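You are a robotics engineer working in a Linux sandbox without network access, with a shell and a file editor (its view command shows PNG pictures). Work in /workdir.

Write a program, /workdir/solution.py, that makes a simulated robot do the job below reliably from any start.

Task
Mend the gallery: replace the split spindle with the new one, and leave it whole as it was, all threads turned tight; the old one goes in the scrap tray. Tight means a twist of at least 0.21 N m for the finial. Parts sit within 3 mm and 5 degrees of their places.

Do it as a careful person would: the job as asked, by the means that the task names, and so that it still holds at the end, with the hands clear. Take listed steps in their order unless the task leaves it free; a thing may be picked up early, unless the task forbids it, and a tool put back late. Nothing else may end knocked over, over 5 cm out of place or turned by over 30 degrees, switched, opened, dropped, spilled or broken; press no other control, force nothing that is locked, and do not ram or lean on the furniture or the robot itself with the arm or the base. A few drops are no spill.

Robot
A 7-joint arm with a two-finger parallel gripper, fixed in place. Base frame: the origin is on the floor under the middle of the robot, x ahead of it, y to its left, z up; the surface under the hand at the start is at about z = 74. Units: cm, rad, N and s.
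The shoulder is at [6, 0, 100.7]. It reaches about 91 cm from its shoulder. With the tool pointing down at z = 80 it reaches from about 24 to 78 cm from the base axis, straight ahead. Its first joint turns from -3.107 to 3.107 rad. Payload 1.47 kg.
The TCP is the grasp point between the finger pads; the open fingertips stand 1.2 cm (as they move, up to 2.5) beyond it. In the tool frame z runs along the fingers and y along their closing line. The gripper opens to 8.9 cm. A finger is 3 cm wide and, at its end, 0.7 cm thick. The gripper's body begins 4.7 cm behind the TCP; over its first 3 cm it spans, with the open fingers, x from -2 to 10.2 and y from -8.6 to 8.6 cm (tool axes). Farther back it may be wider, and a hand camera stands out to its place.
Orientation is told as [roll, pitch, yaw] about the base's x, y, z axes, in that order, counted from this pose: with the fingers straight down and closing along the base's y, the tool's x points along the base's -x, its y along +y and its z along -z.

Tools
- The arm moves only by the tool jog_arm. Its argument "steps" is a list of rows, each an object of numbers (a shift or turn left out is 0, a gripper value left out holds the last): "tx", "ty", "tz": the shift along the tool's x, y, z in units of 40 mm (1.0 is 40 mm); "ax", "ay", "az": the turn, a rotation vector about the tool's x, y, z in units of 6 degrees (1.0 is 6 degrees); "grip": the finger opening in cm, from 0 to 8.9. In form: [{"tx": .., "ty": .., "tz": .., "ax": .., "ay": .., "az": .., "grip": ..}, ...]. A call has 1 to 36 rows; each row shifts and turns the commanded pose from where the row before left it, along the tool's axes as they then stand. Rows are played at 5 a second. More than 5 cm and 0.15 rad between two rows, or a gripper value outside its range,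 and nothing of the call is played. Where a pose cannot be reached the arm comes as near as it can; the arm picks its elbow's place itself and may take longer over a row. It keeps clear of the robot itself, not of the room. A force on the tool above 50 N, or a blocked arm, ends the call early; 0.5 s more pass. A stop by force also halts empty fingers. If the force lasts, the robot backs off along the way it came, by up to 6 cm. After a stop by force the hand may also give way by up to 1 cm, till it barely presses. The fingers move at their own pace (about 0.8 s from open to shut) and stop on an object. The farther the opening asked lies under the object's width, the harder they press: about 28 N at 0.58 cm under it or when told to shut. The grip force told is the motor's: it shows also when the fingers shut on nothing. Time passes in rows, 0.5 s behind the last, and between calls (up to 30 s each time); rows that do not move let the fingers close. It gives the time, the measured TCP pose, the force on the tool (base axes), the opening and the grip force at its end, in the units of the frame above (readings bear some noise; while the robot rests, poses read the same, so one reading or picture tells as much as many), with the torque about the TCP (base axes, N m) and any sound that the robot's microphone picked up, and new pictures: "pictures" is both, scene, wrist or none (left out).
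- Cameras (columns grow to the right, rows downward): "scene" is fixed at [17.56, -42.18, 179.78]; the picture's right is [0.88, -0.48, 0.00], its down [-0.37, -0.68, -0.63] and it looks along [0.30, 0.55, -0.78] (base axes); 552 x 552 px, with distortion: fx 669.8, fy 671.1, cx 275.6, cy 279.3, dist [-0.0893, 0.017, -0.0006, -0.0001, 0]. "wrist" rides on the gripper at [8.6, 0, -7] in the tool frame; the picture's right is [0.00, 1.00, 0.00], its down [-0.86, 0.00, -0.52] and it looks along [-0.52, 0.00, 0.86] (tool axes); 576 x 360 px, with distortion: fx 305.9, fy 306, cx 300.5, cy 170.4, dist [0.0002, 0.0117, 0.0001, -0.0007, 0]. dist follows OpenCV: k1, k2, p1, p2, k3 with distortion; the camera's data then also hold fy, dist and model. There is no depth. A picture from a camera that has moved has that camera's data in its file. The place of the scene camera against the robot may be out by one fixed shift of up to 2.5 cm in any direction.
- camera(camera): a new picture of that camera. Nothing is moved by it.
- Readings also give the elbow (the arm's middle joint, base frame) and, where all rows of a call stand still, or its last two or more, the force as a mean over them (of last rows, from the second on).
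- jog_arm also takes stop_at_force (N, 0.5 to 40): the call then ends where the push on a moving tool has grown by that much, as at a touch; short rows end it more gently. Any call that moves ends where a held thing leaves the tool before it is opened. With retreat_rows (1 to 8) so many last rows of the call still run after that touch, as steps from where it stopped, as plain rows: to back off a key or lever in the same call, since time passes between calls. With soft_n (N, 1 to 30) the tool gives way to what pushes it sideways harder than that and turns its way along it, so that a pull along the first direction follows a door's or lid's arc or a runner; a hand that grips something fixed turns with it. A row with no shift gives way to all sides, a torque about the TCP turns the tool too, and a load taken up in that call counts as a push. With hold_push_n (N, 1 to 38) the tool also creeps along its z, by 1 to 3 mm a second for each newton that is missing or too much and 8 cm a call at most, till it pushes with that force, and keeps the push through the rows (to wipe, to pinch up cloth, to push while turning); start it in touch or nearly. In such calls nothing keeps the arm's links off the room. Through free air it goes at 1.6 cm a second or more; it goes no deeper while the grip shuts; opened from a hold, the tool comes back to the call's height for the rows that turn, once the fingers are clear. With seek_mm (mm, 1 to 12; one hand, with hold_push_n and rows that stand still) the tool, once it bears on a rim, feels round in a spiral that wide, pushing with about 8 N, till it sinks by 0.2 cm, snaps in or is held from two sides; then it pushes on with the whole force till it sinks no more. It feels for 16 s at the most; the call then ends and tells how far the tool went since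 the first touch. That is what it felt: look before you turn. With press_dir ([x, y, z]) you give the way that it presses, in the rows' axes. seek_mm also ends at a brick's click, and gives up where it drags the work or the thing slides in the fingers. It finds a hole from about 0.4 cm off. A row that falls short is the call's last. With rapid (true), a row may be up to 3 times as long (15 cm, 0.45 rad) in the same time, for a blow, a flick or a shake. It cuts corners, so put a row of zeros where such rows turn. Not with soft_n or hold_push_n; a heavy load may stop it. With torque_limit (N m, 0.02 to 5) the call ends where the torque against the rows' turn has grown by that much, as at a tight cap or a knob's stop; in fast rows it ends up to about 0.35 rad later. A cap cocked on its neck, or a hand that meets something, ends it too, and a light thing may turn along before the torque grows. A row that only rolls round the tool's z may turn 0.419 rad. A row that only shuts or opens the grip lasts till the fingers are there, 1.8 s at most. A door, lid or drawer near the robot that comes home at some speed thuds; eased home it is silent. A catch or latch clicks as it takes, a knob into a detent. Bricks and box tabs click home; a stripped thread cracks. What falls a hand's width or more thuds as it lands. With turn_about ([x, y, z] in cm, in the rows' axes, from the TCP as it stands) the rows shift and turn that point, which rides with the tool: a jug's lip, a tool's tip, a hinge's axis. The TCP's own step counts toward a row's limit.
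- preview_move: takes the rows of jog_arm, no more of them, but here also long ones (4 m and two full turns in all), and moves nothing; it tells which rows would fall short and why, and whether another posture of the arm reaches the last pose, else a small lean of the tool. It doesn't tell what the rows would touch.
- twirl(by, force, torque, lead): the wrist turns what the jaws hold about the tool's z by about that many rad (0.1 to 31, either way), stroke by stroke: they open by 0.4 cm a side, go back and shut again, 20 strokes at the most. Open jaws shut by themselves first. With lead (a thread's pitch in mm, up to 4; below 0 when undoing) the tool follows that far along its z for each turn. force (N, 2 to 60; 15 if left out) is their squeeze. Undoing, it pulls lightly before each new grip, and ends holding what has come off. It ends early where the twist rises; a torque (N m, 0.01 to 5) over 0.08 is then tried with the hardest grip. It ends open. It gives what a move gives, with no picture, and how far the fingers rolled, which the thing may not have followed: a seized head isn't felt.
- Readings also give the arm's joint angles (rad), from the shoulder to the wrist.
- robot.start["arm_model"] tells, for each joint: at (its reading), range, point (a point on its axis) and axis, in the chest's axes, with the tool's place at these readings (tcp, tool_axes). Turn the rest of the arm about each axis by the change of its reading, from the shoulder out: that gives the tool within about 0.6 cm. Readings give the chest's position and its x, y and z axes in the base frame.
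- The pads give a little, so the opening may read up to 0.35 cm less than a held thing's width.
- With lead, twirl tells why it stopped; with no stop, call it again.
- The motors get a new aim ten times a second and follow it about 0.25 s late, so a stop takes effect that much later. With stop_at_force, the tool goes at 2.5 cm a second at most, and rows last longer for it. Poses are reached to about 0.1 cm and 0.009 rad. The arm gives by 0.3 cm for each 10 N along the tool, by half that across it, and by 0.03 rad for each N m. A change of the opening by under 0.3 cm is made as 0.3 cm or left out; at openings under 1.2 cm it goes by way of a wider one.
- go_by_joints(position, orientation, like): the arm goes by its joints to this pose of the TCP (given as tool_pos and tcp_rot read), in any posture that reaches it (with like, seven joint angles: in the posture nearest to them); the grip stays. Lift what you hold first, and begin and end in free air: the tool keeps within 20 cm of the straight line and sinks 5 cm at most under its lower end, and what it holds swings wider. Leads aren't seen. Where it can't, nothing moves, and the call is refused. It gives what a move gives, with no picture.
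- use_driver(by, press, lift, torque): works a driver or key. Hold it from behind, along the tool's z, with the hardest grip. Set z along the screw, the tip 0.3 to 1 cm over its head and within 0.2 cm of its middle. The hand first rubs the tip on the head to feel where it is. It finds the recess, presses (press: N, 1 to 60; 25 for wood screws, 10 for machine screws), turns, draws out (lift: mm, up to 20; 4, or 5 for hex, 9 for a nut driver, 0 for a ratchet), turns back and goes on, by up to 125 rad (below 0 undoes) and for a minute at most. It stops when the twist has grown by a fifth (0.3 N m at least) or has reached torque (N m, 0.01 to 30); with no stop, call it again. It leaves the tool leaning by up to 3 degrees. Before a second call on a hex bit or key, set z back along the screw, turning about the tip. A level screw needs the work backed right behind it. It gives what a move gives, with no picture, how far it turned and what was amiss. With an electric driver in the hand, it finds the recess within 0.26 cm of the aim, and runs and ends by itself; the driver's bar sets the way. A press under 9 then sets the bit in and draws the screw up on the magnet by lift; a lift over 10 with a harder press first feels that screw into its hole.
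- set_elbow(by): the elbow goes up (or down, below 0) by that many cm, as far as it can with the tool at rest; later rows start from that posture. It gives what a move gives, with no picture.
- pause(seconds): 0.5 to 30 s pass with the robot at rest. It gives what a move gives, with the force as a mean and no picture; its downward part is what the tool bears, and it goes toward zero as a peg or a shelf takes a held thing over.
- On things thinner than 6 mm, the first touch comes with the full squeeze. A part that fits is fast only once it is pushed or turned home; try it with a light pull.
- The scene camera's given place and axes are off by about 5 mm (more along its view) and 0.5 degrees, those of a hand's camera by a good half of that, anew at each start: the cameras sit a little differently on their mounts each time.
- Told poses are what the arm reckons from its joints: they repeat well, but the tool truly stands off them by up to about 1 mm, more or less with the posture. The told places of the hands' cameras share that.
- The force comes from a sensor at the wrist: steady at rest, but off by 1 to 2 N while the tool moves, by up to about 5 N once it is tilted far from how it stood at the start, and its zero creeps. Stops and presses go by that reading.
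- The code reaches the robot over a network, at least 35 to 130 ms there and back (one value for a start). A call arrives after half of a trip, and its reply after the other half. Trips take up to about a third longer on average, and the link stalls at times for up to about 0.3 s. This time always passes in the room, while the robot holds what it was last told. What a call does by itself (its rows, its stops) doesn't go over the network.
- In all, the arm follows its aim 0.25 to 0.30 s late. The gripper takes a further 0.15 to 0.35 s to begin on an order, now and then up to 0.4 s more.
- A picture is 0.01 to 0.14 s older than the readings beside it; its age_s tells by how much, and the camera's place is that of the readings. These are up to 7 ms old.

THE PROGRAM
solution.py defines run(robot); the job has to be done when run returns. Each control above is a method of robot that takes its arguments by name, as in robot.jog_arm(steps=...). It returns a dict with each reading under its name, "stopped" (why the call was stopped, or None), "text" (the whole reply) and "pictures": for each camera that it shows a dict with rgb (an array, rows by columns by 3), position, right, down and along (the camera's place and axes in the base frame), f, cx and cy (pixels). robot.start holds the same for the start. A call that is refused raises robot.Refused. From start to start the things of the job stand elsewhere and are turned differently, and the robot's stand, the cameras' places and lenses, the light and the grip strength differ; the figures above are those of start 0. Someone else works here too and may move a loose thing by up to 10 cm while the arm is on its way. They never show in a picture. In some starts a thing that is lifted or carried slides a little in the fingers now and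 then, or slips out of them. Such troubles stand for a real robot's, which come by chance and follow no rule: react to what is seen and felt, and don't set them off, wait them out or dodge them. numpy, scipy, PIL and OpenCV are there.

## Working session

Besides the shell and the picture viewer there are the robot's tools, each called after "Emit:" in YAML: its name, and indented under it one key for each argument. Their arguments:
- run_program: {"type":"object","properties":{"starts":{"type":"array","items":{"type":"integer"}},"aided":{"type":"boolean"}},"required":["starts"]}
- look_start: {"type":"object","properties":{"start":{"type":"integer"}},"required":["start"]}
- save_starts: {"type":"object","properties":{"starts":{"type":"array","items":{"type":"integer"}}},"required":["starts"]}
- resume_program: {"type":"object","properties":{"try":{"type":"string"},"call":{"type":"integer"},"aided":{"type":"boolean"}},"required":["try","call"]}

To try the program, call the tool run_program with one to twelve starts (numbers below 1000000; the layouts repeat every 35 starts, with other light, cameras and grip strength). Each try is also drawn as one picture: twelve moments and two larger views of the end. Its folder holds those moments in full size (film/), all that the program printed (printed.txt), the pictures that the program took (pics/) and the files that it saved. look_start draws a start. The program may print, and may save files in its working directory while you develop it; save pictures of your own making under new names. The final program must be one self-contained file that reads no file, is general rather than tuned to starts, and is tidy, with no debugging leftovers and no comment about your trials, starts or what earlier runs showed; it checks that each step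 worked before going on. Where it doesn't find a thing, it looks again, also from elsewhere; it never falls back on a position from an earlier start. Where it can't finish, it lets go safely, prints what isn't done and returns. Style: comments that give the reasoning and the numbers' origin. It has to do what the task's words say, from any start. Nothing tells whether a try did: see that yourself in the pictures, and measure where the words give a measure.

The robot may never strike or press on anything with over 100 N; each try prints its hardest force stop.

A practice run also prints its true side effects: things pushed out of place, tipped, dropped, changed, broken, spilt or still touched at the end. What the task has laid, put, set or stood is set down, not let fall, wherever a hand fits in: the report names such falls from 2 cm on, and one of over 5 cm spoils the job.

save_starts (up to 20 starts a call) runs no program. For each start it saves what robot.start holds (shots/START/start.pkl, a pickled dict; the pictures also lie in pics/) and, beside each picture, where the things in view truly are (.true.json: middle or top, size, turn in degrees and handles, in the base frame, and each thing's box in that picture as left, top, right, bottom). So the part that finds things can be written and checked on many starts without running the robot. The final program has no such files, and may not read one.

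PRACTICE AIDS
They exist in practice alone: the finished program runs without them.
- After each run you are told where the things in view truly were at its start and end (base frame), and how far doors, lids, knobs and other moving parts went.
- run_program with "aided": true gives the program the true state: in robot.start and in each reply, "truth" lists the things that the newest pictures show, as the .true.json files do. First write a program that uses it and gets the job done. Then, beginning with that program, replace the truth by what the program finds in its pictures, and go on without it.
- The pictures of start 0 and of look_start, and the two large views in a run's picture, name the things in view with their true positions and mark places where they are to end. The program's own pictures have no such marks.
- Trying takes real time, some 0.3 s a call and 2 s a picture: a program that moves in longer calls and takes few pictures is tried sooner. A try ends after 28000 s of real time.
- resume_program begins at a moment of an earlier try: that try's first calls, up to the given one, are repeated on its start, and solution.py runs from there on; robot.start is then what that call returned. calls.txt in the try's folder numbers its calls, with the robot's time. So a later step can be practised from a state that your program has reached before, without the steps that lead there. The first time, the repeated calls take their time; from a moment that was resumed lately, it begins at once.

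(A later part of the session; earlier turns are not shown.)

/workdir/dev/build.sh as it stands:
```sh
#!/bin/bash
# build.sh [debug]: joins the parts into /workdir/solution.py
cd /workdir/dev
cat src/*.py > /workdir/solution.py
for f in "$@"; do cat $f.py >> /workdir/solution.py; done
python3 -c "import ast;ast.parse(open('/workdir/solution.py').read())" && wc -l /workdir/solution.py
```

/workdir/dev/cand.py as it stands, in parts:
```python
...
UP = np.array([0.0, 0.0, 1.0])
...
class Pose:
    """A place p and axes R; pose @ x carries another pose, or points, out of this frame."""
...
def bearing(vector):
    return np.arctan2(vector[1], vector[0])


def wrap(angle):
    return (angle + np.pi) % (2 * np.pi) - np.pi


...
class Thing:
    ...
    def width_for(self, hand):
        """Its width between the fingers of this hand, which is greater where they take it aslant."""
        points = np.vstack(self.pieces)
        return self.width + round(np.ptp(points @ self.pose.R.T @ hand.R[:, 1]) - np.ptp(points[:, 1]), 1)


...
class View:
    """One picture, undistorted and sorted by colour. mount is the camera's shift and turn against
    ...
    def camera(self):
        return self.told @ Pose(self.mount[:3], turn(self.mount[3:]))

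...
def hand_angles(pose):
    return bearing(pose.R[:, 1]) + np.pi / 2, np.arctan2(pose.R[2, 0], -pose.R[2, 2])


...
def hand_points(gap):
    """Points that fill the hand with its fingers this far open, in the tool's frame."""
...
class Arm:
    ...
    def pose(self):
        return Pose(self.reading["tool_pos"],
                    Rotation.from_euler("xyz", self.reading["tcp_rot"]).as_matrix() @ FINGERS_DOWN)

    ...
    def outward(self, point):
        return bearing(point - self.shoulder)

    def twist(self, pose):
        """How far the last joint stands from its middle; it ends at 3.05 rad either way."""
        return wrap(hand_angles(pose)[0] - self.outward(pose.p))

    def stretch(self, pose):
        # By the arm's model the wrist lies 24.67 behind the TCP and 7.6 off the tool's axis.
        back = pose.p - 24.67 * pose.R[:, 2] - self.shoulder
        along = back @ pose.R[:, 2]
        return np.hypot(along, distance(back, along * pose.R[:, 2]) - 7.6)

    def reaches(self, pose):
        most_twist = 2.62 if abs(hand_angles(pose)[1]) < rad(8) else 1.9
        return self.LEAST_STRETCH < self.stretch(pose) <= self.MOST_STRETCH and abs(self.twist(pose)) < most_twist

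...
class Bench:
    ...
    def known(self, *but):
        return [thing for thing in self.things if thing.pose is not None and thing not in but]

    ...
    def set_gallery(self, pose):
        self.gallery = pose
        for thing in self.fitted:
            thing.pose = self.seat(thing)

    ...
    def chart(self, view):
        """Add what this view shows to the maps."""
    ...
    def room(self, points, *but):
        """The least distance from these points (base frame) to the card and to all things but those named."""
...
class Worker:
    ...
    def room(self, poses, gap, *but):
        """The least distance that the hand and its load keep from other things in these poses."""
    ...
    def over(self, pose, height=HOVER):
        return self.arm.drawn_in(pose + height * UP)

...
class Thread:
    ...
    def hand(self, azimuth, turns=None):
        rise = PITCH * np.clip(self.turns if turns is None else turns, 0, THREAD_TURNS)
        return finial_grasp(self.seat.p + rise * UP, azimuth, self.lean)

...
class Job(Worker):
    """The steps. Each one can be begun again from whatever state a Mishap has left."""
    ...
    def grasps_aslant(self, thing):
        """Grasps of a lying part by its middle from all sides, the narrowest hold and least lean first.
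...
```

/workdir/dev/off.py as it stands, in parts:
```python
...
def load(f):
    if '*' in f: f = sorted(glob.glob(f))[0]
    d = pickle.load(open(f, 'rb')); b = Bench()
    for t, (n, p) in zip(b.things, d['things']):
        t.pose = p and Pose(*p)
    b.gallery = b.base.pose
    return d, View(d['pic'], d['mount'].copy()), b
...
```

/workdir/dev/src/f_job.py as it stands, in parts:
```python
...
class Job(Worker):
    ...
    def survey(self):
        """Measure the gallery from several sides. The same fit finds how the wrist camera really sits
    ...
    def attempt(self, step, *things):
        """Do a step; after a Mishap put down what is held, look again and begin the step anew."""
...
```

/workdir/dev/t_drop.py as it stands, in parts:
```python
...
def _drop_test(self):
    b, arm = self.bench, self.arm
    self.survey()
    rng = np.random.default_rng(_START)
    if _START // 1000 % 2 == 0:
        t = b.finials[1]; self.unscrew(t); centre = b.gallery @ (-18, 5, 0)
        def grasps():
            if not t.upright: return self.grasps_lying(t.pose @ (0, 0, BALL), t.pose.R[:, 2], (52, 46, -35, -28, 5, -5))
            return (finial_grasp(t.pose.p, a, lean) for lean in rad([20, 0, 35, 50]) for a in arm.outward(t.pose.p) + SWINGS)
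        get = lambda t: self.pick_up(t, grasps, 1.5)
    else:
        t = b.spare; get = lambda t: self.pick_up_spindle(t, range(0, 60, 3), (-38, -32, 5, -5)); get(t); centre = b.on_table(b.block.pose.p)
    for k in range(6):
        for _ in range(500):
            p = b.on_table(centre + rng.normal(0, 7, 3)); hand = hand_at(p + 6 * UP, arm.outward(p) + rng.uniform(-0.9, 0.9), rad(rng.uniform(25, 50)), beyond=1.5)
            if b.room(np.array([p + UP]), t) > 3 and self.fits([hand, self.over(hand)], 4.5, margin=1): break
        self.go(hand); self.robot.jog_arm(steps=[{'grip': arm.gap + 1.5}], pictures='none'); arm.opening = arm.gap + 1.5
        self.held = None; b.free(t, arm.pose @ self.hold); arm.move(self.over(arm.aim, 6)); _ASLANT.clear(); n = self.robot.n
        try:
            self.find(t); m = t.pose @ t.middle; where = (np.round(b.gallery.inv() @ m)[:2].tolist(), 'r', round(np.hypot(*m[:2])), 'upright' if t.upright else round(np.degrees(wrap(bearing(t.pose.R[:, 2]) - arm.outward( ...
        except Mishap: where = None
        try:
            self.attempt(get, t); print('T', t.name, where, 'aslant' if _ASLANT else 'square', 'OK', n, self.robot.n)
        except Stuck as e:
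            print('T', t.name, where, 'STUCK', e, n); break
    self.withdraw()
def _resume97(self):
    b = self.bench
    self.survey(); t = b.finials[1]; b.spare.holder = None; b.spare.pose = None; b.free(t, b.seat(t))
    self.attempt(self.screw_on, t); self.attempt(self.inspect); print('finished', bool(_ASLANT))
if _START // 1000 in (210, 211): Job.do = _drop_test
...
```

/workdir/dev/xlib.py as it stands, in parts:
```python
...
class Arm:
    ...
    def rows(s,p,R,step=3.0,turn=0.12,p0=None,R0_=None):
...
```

Emit:
run_program:
  starts: [210005,210013,210027,211000,211022,211024]
  aided: true

```text
start 210005: the program ran to its end; ended at 371 s after 199 calls; force stops 0; side effects: none; picture: runs/050_start210005/film.png
truly, at the start (base frame, cm): spindle middle [58.0, 46.0, 78.5], turned -90.0 degrees; spindle middle [58.0, 41.0, 78.5], turned -90.0 degrees; spindle middle [58.0, 36.0, 78.5], turned -90.0 degrees; spindle middle [60.5, 61.8, 78.7], turned -100.0 degrees; spindle middle [58.0, 26.0, 78.5], turned -90.0 degrees; top rail middle [58.0, 36.0, 82.0], turned -90.0 degrees; capping middle [58.0, 36.0, 83.2], turned -90.0 degrees; finial middle [58.0, 51.0, 85.7], turned -90.0 degrees; finial middle [58.0, 21.0, 85.7], turned -90.0 degrees; split spindle middle [58.0, 31.0, 78.5], turned -90.0 degrees; scrap tray top [62.0, 6.0, 74.4], turned -90.0 degrees
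truly, at the end (base frame, cm): spindle middle [58.0, 36.0, 78.5], turned -90.0 degrees; spindle middle [60.5, 61.8, 78.7], turned -100.0 degrees; spindle middle [58.0, 26.0, 78.5], turned -90.0 degrees; top rail middle [58.0, 36.0, 82.0], turned -90.0 degrees; capping middle [58.0, 36.0, 83.2], turned -90.0 degrees; finial middle [77.5, 56.6, 75.3], turned -62.0 degrees; finial middle [58.0, 21.0, 85.7], turned -90.0 degrees; split spindle middle [58.0, 31.0, 78.5], turned -90.0 degrees; scrap tray top [62.0, 6.0, 74.4], turned -90.0 degrees; spindle block middle [60.5, 61.8, 75.2], turned -95.0 degrees; leaflet middle [90.2, 27.7, 87.3], turned -81.0 degrees
Mishap: the hand cannot get at the finial.
Mishap: the hand cannot get at the finial.
Mishap: the hand cannot get at the finial.
Mishap: the hand cannot get at the finial.
Mishap: the hand cannot get at the finial.
Mishap: the hand cannot get at the finial.
Mishap: the hand cannot get at the finial.
T finial ([-21.0, 20.0], 'r', 96, 161) STUCK the hand cannot get at the finial 105

start 210013: the program ran to its end; ended at 483 s after 255 calls; force stops 0; side effects: none; picture: runs/050_start210013/film.png
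truly, at the start (base frame, cm): spindle middle [58.0, 46.0, 78.5], turned -90.0 degrees; spindle middle [58.0, 41.0, 78.5], turned -90.0 degrees; spindle middle [58.0, 36.0, 78.5], turned -90.0 degrees; spindle middle [46.8, 50.7, 78.7], turned -111.0 degrees; spindle middle [58.0, 26.0, 78.5], turned -90.0 degrees; top rail middle [58.0, 36.0, 82.0], turned -90.0 degrees; capping middle [58.0, 36.0, 83.2], turned -90.0 degrees; finial middle [58.0, 51.0, 85.7], turned -90.0 degrees; finial middle [58.0, 21.0, 85.7], turned -90.0 degrees; split spindle middle [58.0, 31.0, 78.5], turned -90.0 degrees; scrap tray top [62.0, 6.0, 74.4], turned -90.0 degrees
truly, at the end (base frame, cm): spindle middle [58.0, 46.0, 78.5], turned -90.0 degrees; spindle middle [58.0, 41.0, 78.5], turned -90.0 degrees; spindle middle [58.0, 36.0, 78.5], turned -90.0 degrees; spindle middle [46.8, 50.7, 78.7], turned -111.0 degrees; capping middle [58.0, 36.0, 83.2], turned -90.0 degrees; finial middle [54.9, 57.9, 75.3], turned 162.0 degrees; spindle block middle [46.8, 50.7, 75.2], turned -106.0 degrees
T finial ([-30.0, -9.0], 'r', 83, -10) aslant OK 105 152
TEXT 153 340.000 ['out of reach, approached as far as the arm can: row 28 (row 28: joint 3 at its end (1 is at the shoulder); short by 0.9 cm and 0.035 rad)']
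Mishap: the hand cannot get at the finial.
Mishap: the hand cannot get at the finial.
Mishap: the hand cannot get at the finial.
Mishap: the hand cannot get at the finial.
Mishap: the hand cannot get at the finial.
Mishap: the hand cannot get at the finial.
Mishap: the hand cannot get at the finial.
T finial ([-22.0, -3.0], 'r', 80, 30) STUCK the hand cannot get at the finial 158

start 210027: the program ran to its end; ended at 593 s after 348 calls; force stops 0; side effects: none; picture: runs/050_start210027/film.png
truly, at the start (base frame, cm): spindle middle [58.0, 46.0, 78.5], turned -90.0 degrees; spindle middle [58.0, 41.0, 78.5], turned -90.0 degrees; spindle middle [58.0, 36.0, 78.5], turned -90.0 degrees; spindle middle [50.4, 61.1, 78.7], turned -98.0 degrees; spindle middle [58.0, 26.0, 78.5], turned -90.0 degrees; top rail middle [58.0, 36.0, 82.0], turned -90.0 degrees; capping middle [58.0, 36.0, 83.2], turned -90.0 degrees; finial middle [58.0, 51.0, 85.7], turned -90.0 degrees; finial middle [58.0, 21.0, 85.7], turned -90.0 degrees; split spindle middle [58.0, 31.0, 78.5], turned -90.0 degrees; scrap tray top [62.0, 6.0, 74.4], turned -90.0 degrees
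truly, at the end (base frame, cm): spindle middle [58.0, 46.0, 78.5], turned -90.0 degrees; spindle middle [58.0, 41.0, 78.5], turned -90.0 degrees; spindle middle [50.3, 61.1, 78.7], turned -99.0 degrees; capping middle [58.0, 36.0, 83.2], turned -90.0 degrees; finial middle [55.1, 58.5, 75.3], turned -149.0 degrees; finial middle [58.0, 21.0, 85.7], turned -90.0 degrees; spindle block middle [50.3, 61.1, 75.2], turned -93.0 degrees
T finial ([-16.0, -7.0], 'r', 73, -88) square OK 105 126
T finial ([4.0, 10.0], 'r', 75, -50) aslant OK 129 176
T finial ([-8.0, -19.0], 'r', 59, -73) square OK 179 200
T finial ([-6.0, 6.0], 'r', 76, -7) aslant OK 204 251
Mishap: the hand cannot get at the finial.
Mishap: the hand cannot get at the finial.
Mishap: the hand cannot get at the finial.
Mishap: the hand cannot get at the finial.
Mishap: the hand cannot get at the finial.
Mishap: the hand cannot get at the finial.
Mishap: the hand cannot get at the finial.
T finial ([-23.0, -3.0], 'r', 80, 71) STUCK the hand cannot get at the finial 254

start 211000: the program ran to its end; ended at 173 s after 109 calls; force stops 0; side effects: none; picture: runs/050_start211000/film.png
truly, at the start (base frame, cm): spindle middle [70.0, -19.1, 78.5], turned -135.0 degrees; spindle middle [66.5, -22.6, 78.5], turned -135.0 degrees; spindle middle [62.9, -26.2, 78.5], turned -135.0 degrees; spindle middle [87.1, -12.4, 78.7], turned -151.0 degrees; spindle middle [55.9, -33.2, 78.5], turned -135.0 degrees; top rail middle [62.9, -26.2, 82.0], turned -135.0 degrees; capping middle [62.9, -26.2, 83.2], turned -135.0 degrees; finial middle [73.5, -15.5, 85.7], turned -135.0 degrees; finial middle [52.3, -36.8, 85.7], turned -135.0 degrees; split spindle middle [59.4, -29.7, 78.5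], turned -135.0 degrees; scrap tray top [44.6, -50.2, 74.4], turned -135.0 degrees
truly, at the end (base frame, cm): spindle middle [70.0, -19.1, 78.5], turned -135.0 degrees; spindle middle [66.5, -22.6, 78.5], turned -135.0 degrees; spindle middle [62.9, -26.2, 78.5], turned -135.0 degrees; spindle middle [81.1, -3.6, 77.9], turned -114.0 degrees; spindle middle [55.9, -33.2, 78.5], turned -135.0 degrees; top rail middle [62.9, -26.2, 82.0], turned -135.0 degrees; capping middle [62.9, -26.2, 83.2], turned -135.0 degrees; finial middle [73.5, -15.5, 85.7], turned -135.0 degrees; finial middle [52.3, -36.8, 85.7], turned -135.0 degrees; split spindle middle [59.4, -29.7, 78.5], turned -135.0 degrees; scrap tray top [44.6, -50.2, 74.4], turned -135.0 degrees; scrap tray middle [44.6, -50.2, 75.7], turned -135.0 degrees
Mishap: the new spindle is not to be seen on the table.
FAILED 107 172.2 KeyError(<<run_path>.Thing object at 0x7ff92f78ed50>) ['run', 'run', '_drop_test', 'attempt', 'seat']

start 211022: the program ran to its end; ended at 455 s after 330 calls; force stops 0; side effects: none; picture: runs/050_start211022/film.png
truly, at the start (base frame, cm): spindle middle [73.5, -1.4, 78.5], turned -135.0 degrees; spindle middle [70.0, -4.9, 78.5], turned -135.0 degrees; spindle middle [66.5, -8.5, 78.5], turned -135.0 degrees; spindle middle [86.0, 15.0, 78.7], turned -105.0 degrees; spindle middle [59.4, -15.5, 78.5], turned -135.0 degrees; top rail middle [66.5, -8.5, 82.0], turned -135.0 degrees; capping middle [66.5, -8.5, 83.2], turned -135.0 degrees; finial middle [77.1, 2.1, 85.7], turned -135.0 degrees; finial middle [55.9, -19.1, 85.7], turned -135.0 degrees; split spindle middle [62.9, -12.0, 78.5], turned -135.0 degrees; scrap tray top [48.1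, -32.5, 74.4], turned -135.0 degrees
truly, at the end (base frame, cm): spindle middle [73.5, -1.4, 78.5], turned -135.0 degrees; spindle middle [70.0, -4.9, 78.5], turned -135.0 degrees; spindle middle [66.5, -8.5, 78.5], turned -135.0 degrees; spindle middle [84.9, 20.2, 74.9], turned 91.0 degrees; spindle middle [59.4, -15.5, 78.5], turned -135.0 degrees; top rail middle [66.5, -8.5, 82.0], turned -135.0 degrees; capping middle [66.5, -8.5, 83.2], turned -135.0 degrees; finial middle [77.1, 2.1, 85.7], turned -135.0 degrees; finial middle [55.9, -19.1, 85.7], turned -135.0 degrees; split spindle middle [62.9, -12.0, 78.5], turned -135.0 degrees; scrap tray top [48.1, -32.5, 74.4], turned -135.0 degrees; spindle block middle [86.1, 15.0, 75.2], turned -100.0 degrees
T new spindle ([-22.0, -15.0], 'r', 74, 130) square OK 41 62
T new spindle ([-28.0, -14.0], 'r', 79, -170) square OK 65 86
T new spindle ([-28.0, -15.0], 'r', 79, -119) aslant OK 89 136
T new spindle ([-22.0, -14.0], 'r', 74, -41) aslant OK 139 183
T new spindle ([-41.0, -16.0], 'r', 90, 39) aslant OK 186 233
Mishap: the hand cannot get at the new spindle.
Mishap: the hand cannot get at the new spindle.
Mishap: the hand cannot get at the new spindle.
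Mishap: the hand cannot get at the new spindle.
Mishap: the hand cannot get at the new spindle.
Mishap: the hand cannot get at the new spindle.
Mishap: the hand cannot get at the new spindle.
T new spindle ([-33.0, -7.0], 'r', 87, 162) STUCK the hand cannot get at the new spindle 236

start 211024: the program ran to its end; ended at 450 s after 298 calls; force stops 0; side effects: none; picture: runs/050_start211024/film.png
truly, at the start (base frame, cm): spindle middle [58.0, 41.0, 78.5], turned -90.0 degrees; spindle middle [58.0, 36.0, 78.5], turned -90.0 degrees; spindle middle [58.0, 31.0, 78.5], turned -90.0 degrees; spindle middle [69.1, 51.5, 78.7], turned -96.0 degrees; spindle middle [58.0, 21.0, 78.5], turned -90.0 degrees; top rail middle [58.0, 31.0, 82.0], turned -90.0 degrees; capping middle [58.0, 31.0, 83.2], turned -90.0 degrees; finial middle [58.0, 46.0, 85.7], turned -90.0 degrees; finial middle [58.0, 16.0, 85.7], turned -90.0 degrees; split spindle middle [58.0, 26.0, 78.5], turned -90.0 degrees; scrap tray top [62.0, 1.0, 74.4], turned -90.0 degrees; scrap tray middle [62.0, 1.0, 75.7], turned -90.0 degrees
truly, at the end (base frame, cm): spindle middle [58.0, 41.0, 78.5], turned -90.0 degrees; spindle middle [58.0, 36.0, 78.5], turned -90.0 degrees; spindle middle [58.0, 31.0, 78.5], turned -90.0 degrees; spindle middle [70.2, 49.4, 74.9], turned 147.0 degrees; spindle middle [58.0, 21.0, 78.5], turned -90.0 degrees; capping middle [58.0, 31.0, 83.2], turned -90.0 degrees; finial middle [58.0, 46.0, 85.7], turned -90.0 degrees; finial middle [58.0, 16.0, 85.7], turned -90.0 degrees; split spindle middle [58.0, 26.0, 78.5], turned -90.0 degrees; scrap tray top [62.0, 1.0, 74.4], turned -90.0 degrees; scrap tray middle [62.0, 1.0, 75.7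], turned -90.0 degrees
T new spindle ([-10.0, 12.0], 'r', 81, -147) aslant OK 41 88
T new spindle ([-30.0, 1.0], 'r', 85, 0) aslant OK 91 135
T new spindle ([-31.0, -1.0], 'r', 84, -14) aslant OK 138 182
MOVED 209 305.100 spindle block [69.1, 51.5, 75.2] [67.2, 53.4, 75.2] -97.000
T new spindle ([-15.0, 11.0], 'r', 83, -6) aslant OK 186 233
Mishap: the new spindle is not to be seen on the table.
FAILED 296 449.0 KeyError(<<run_path>.Thing object at 0x7f022978ed50>) ['run', 'run', '_drop_test', 'attempt', 'seat']
```

```bash
cd /workdir/dev; python3 - <<'EOF'
s = open('t_drop.py').read()
s = s.replace("    b = self.bench\n    self.survey(); t = b.finials[1]", "    b = self.bench\n    self.robot.start['pictures'] = {c: self.robot.rb.camera(camera=c)['pictures'][c] for c in ('wrist', 'scene')}\n    self.survey(); t = b.finials[1]")
s = s.replace("self.attempt(get, t)", "self.attempt(lambda: get(t))")
open('t_drop.py', 'w').write(s)
EOF
./build.sh debug t_drop; cd ..; python3 - <<'EOF'
import glob, pickle
from PIL import Image
import numpy as np
W = Image.new('RGB', (576*2, 360*3))
for i, s in enumerate((210013, 210027, 211022, 211024, 211000)):
    fs = sorted(glob.glob(f'runs/050_start{s}/v*.pkl'))
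    fs = [f for f in fs if 'look_down_on' in f]
    W.paste(Image.fromarray(np.asarray(pickle.load(open(fs[-1], 'rb'))['pic']['rgb'], np.uint8)), ((i%2)*576, (i//2)*360))
W.save('dev/m50.png')
EOF
```

```text
1619 /workdir/solution.py
```

Emit:
resume_program:
  try: "047_start97"
  call: 431
  aided: true

```text
start 97: the program ran to its end; ended at 973 s after 120 calls; force stops 0; side effects: none; picture: runs/051_start97/film.png
truly, at the start (base frame, cm): spindle middle [58.0, 46.0, 78.5], turned -90.0 degrees; spindle middle [58.0, 41.0, 78.5], turned -90.0 degrees; spindle middle [58.0, 36.0, 78.5], turned -90.0 degrees; spindle middle [50.4, 61.1, 78.7], turned -98.0 degrees; spindle middle [58.0, 26.0, 78.5], turned -90.0 degrees; top rail middle [58.0, 36.0, 82.0], turned -90.0 degrees; capping middle [58.0, 36.0, 83.2], turned -90.0 degrees; finial middle [58.0, 51.0, 85.7], turned -90.0 degrees; finial middle [58.0, 21.0, 85.7], turned -90.0 degrees; split spindle middle [58.0, 31.0, 78.5], turned -90.0 degrees; scrap tray top [62.0, 6.0, 74.4], turned -90.0 degrees
truly, at the end (base frame, cm): spindle middle [58.0, 46.0, 78.5], turned -90.0 degrees; spindle middle [58.0, 41.0, 78.5], turned -90.0 degrees; spindle middle [58.0, 36.0, 78.5], turned -90.0 degrees; spindle middle [58.0, 31.0, 78.5], turned -152.0 degrees; spindle middle [58.0, 26.0, 78.5], turned -90.0 degrees; top rail middle [58.0, 35.9, 82.0], turned -90.0 degrees; capping middle [58.1, 35.9, 83.2], turned -90.0 degrees; finial middle [67.4, 60.5, 75.3], turned -145.0 degrees; finial middle [58.0, 21.0, 85.7], turned 22.0 degrees; split spindle middle [61.5, 5.9, 75.3], turned -90.0 degrees; scrap tray top [62.0, 6.0, 74.4], turned -90.0 degrees; spindle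 block middle [50.4, 61.1, 75.2], turned -93.0 degrees; leaflet middle [86.2, 38.7, 87.3], turned -74.0 degrees
Mishap: the hand cannot get at the finial.
Mishap: the hand cannot get at the finial.
Mishap: the hand cannot get at the finial.
Mishap: the hand cannot get at the finial.
Mishap: the hand cannot get at the finial.
Mishap: the hand cannot get at the finial.
Mishap: the hand cannot get at the finial.
FAILED 116 972.9 Stuck('the hand cannot get at the finial') ['run', 'run', '_resume97', 'attempt']
```

View /workdir/dev/m50.png

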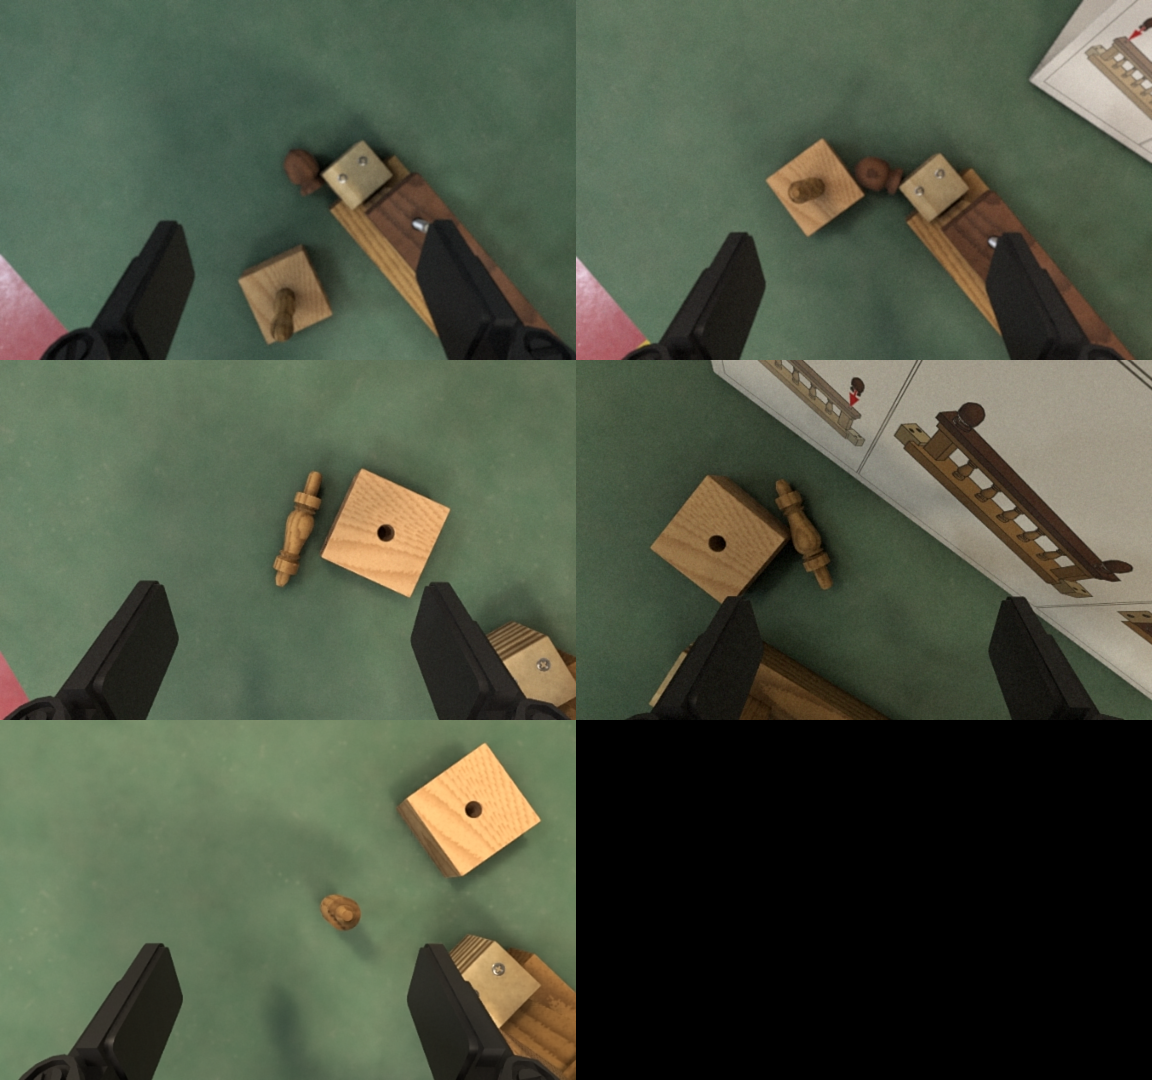

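```bash
cd /workdir/dev; cat > why.py <<'EOF'
from cover import *
def state(run, k):
    fs = sorted(glob.glob(f'/workdir/runs/{run}/v*.pkl')); ds = [pickle.load(open(f, 'rb')) for f in fs]
    start = pickle.load(open(f'/workdir/shots/{k}/start.pkl', 'rb'))
    j = Job(types.SimpleNamespace(start=start)); b = j.bench; d = ds[-1]
    b.set_gallery(Pose(*d['things'][0][1]))
    for t, (n, p) in zip(b.things, d['things']): t.pose = p and Pose(*p)
    for v in ds:
        if 'right' in v['pic'] and np.asarray(v['pic']['rgb']).shape[0] == 360: b.chart(View(v['pic'], d['mount'].copy()))
    return j
def limits(j, t, poses, gap):
    b = j.bench; hand = np.vstack([p @ hand_points(gap) for p in poses]); out = {}
    out['card'] = b.room(hand, *b.things)
    save = b.to_card; b.to_card = save * 0 + 99
    for o in b.known(t):
        out[o.name] = min(out.get(o.name, 99), b.room(hand, *[x for x in b.things if x is not o]))
    b.to_card = save; out['table'] = hand[:, 2].min() - b.gallery.p[2]
    return {k: round(float(v), 1) for k, v in out.items() if v <= 0.2 and not (k == 'table' and v > 0.1)}
if __name__ == '__main__':
  for run, k, which in (('051_start97', 27, 1), ('050_start210013', 13, 1), ('050_start210027', 27, 1), ('050_start211022', 7 + 0, None)):
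    j = state(run, k); b = j.bench; t = b.finials[1] if which else b.spare
    m = t.pose @ t.middle; print(run, m.round(1), 'axis', round(np.degrees(wrap(bearing(t.pose.R[:, 2]) - j.arm.outward(m)))), 'shoulder', j.arm.shoulder.round(1))
    G = j.grasps_aslant(t); ok = [g for g in G if j.arm.reaches(g + 2.2 * UP) and j.arm.reaches(g) and j.arm.reaches(j.over(g))]
    print('  reachable', len(ok), 'least stretch', round(min(j.arm.stretch(g) for g in G), 1))
    c = collections.Counter(str(sorted(limits(j, t, [g, j.over(g)], t.width_for(g) + 0.9))) for g in ok); print('  ', c)
    if run.startswith('051'):
        for g in ok[:14]: print('   ', round(np.degrees(j.arm.twist(g))), round(np.degrees(hand_angles(g)[1])), t.width_for(g), round(j.arm.stretch(g), 1), limits(j, t, [g, j.over(g)], t.width_for(g) + 0.9))
EOF
python3 why.py cand.py
```

```text
051_start97 [67.5 60.5 75.2] axis 78 shoulder [  6.   -0.  100.7]
  reachable 17 least stretch 62.1
   Counter({"['base', 'capping', 'top rail']": 12, "['base', 'capping', 'spindle', 'top rail']": 4, "['base', 'capping']": 1})
    -14 50 3.9299999999999997 63.4 {'base': 0.0, 'top rail': 0.0, 'capping': 0.0}
    -14 58 3.9299999999999997 62.8 {'base': 0.0, 'top rail': 0.0, 'capping': 0.0}
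    -14 50 3.9299999999999997 62.9 {'base': 0.0, 'top rail': 0.0, 'capping': 0.0}
    -14 58 3.9299999999999997 62.2 {'base': 0.0, 'top rail': 0.0, 'capping': 0.0}
    28 58 3.9299999999999997 63.2 {'base': 0.0, 'spindle': 0.0, 'top rail': 0.0, 'capping': 0.0}
    -14 58 3.9299999999999997 63.3 {'base': 0.0, 'top rail': 0.0, 'capping': 0.0}
    0 50 4.03 63.1 {'base': 0.0, 'top rail': 0.0, 'capping': 0.0}
    0 58 4.03 62.7 {'base': 0.0, 'spindle': 0.0, 'top rail': 0.0, 'capping': 0.0}
    14 50 4.03 63.4 {'base': 0.0, 'top rail': 0.0, 'capping': 0.0}
    14 58 4.03 62.8 {'base': 0.0, 'top rail': 0.0, 'capping': 0.0}
    0 50 4.03 62.6 {'base': 0.0, 'top rail': 0.0, 'capping': 0.0}
    0 58 4.03 62.1 {'base': 0.0, 'spindle': 0.0, 'top rail': 0.0, 'capping': 0.0}
    14 50 4.03 62.9 {'base': 0.0, 'top rail': 0.0, 'capping': 0.0}
    14 58 4.03 62.2 {'base': 0.0, 'spindle': 0.0, 'top rail': 0.0, 'capping': 0.0}
050_start210013 [54.9 57.9 75.2] axis 30 shoulder [  6.   -0.  100.7]
  reachable 156 least stretch 52.1
   Counter({"['base', 'capping', 'top rail']": 48, "['base', 'capping', 'new spindle', 'top rail']": 37, "['base']": 23, "['base', 'capping', 'spindle', 'top rail']": 21, "['base', 'new spindle']": 10, "['base', 'new spindle', 'spindle block']": 8, "['base', 'capping', 'new spindle', 'spindle block', 'top rail']": 6, "['base', 'capping']": 2, "['base', 'capping', 'new spindle']": 1})
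050_start210027 [55.  58.6 75.2] axis 71 shoulder [  6.   -0.  100.7]
  reachable 152 least stretch 52.7
   Counter({"['base', 'capping', 'new spindle', 'spindle block', 'top rail']": 49, "['base', 'capping', 'spindle block', 'top rail']": 40, "['base', 'new spindle', 'spindle block']": 32, "['base', 'capping', 'spindle', 'spindle block', 'top rail']": 19, "['base', 'new spindle']": 6, "['base', 'capping', 'new spindle', 'spindle block']": 3, "['capping', 'new spindle', 'spindle block']": 1, "['base', 'new spindle', 'spindle block', 'top rail']": 1, "['base', 'capping', 'new spindle', 'top rail']": 1})
050_start211022 [85.  20.3 74.9] axis 162 shoulder [  6.    0.  100.7]
  reachable 77 least stretch 57.5
   Counter({"['spindle block']": 75, "['base', 'spindle block']": 1, "['base', 'capping', 'spindle block', 'top rail']": 1})
```

```bash
cd /workdir; python3 - <<'EOF'
import glob, re, collections
c = collections.Counter(); n = 0; rows = []
for d in sorted(glob.glob('runs/0*_start*')):
    r, s = int(d[5:8]), int(d.split('start')[-1])
    if r < 22 or s >= 100000: continue
    try: t = open(d + '/printed.txt').read(); calls = len(open(d + '/calls.txt').readlines())
    except OSError: continue
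    if calls < 350: continue
    n += 1; m = re.findall(r'Mishap: the (.*?) has slipped', t); c.update(m)
    if any('finial' in x or 'spindle' in x for x in m): rows.append((d[5:], [x[:34] for x in re.findall(r'Mishap: (.*)', t)][:4], 'Not done' in t))
print(n, c)
for r in rows: print(r)
EOF
```

```text
111 Counter({'capping': 7, 'top rail': 5, 'finial': 4, 'split spindle': 1, 'new spindle': 1})
('029_start2027', ['the split spindle has slipped out ', 'the capping has slipped out of the'], False)
('029_start3008', ['the new spindle has slipped out of', 'the new spindle does not stay wher', 'the new spindle does not stay wher', 'the new spindle is not to be seen '], True)
('029_start6018', ['the finial has slipped out of the ', 'the finial has to be gripped anoth'], False)
('029_start7033', ['the finial has slipped out of the ', 'the finial has to be gripped anoth', 'the finial does not stay where it ', 'the finial does not stay where it '], False)
('034_start53', ['row 1 steps farther than a row can', 'the hand met something on its way.', 'the finial has slipped out of the ', 'the finial is not to be seen on th'], True)
('047_start97', ['the finial has slipped out of the ', 'the fingers did not close on the f', 'the top rail has slipped out of th', 'the hand cannot get at the finial.'], True)
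```

```bash
cd /workdir/dev; ./build.sh; cp -r src src_052; diff solution_047.py ../solution.py; cd ..; grep -n -i -E "truth|open\(|pickle|imwrite|savez|debug|_log" solution.py; awk 'length>120' solution.py | wc -l; python3 -m pyflakes solution.py 2>/dev/null; md5sum solution.py
```

```text
1444 /workdir/solution.py
155a156,160
>     def width_for(self, hand):
>         """Its width between the fingers of this hand, which is greater where they take it aslant."""
>         points = np.vstack(self.pieces)
>         return self.width + round(np.ptp(points @ self.pose.R.T @ hand.R[:, 1]) - np.ptp(points[:, 1]), 1)
> 
848c853,854
<             grasp, gap = next(((pose, gap) for gap in thing.width + np.array([1.8, 0.9]) for pose in grasps()
---
>             options = ((pose, min(thing.width_for(pose) + play, OPEN)) for play in (1.8, 0.9) for pose in grasps())
>             grasp, gap = next(((pose, gap) for pose, gap in options
867c873
<         if abs(arm.gap - thing.width) > 0.35:   # as much as the pads give
---
>         if not thing.width - 0.35 <= arm.gap <= thing.width_for(grasp) + 0.35:   # as much as the pads give
954c960
<         self.arm.grip(thing.width + 1.6)
---
>         self.arm.grip(min(max(self.arm.gap, thing.width) + 1.6, OPEN))
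1143c1149
<         if thing in self.bench.finials:
---
>         if thing in self.bench.finials and abs(self.hold.R[1, 2]) < 0.1:   # not if it is held aslant
1146c1152,1153
<         hand = next((hand for hand in hands if self.fits([hand + 0.1 * UP, self.over(hand)], thing.width + 2)), None)
---
>         gap = max(self.arm.gap, thing.width) + 2
>         hand = next((hand for hand in hands if self.fits([hand + 0.1 * UP, self.over(hand)], gap)), None)
1151a1159,1181
>     def grasps_aslant(self, thing):
>         """Grasps of a lying part by its middle from all sides, the narrowest hold and least lean first.
>         Leaning adds reach, but beyond 58 degrees the box at the hand's back comes close to the table."""
>         middle = thing.pose @ thing.middle
>         ways = [heading(azimuth) for azimuth in self.arm.outward(middle) + 0.6 * SWINGS]
>         return sorted((grasp for short in (0, 0.6, -0.6) for way in ways   # a pad covers 1 cm either way
>                        for grasp in self.grasps_lying(middle - short * way, -way, range(2, 59, 8))),
>                       key=thing.width_for)
> 
>     def pick_up(self, thing, grasps, height):
>         """Take a finial or a spindle. Where it has rolled too far off or against something for these
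>         grasps, it is first taken any way round and laid down in front of the gallery."""
>         try:
>             self.take(thing, grasps)
>         except NoRoom:
>             if thing.upright:
>                 raise
>             self.take(thing, lambda: self.grasps_aslant(thing))
>             self.lift(1.5)
>             self.park()
>             self.take(thing, grasps)
>         self.lift(height)
> 
1214,1215c1244
<         self.take(spindle, grasps)
<         self.lift(2.6)   # its foot stands 1.6 deep
---
>         self.pick_up(spindle, grasps, 2.6)   # its foot stands 1.6 deep
1318,1319c1347
<             self.take(finial, grasps)
<             self.lift(1.5)
---
>             self.pick_up(finial, grasps, 1.5)
0
e9e676a97c0f7596bd71821448b2f387  solution.py
```

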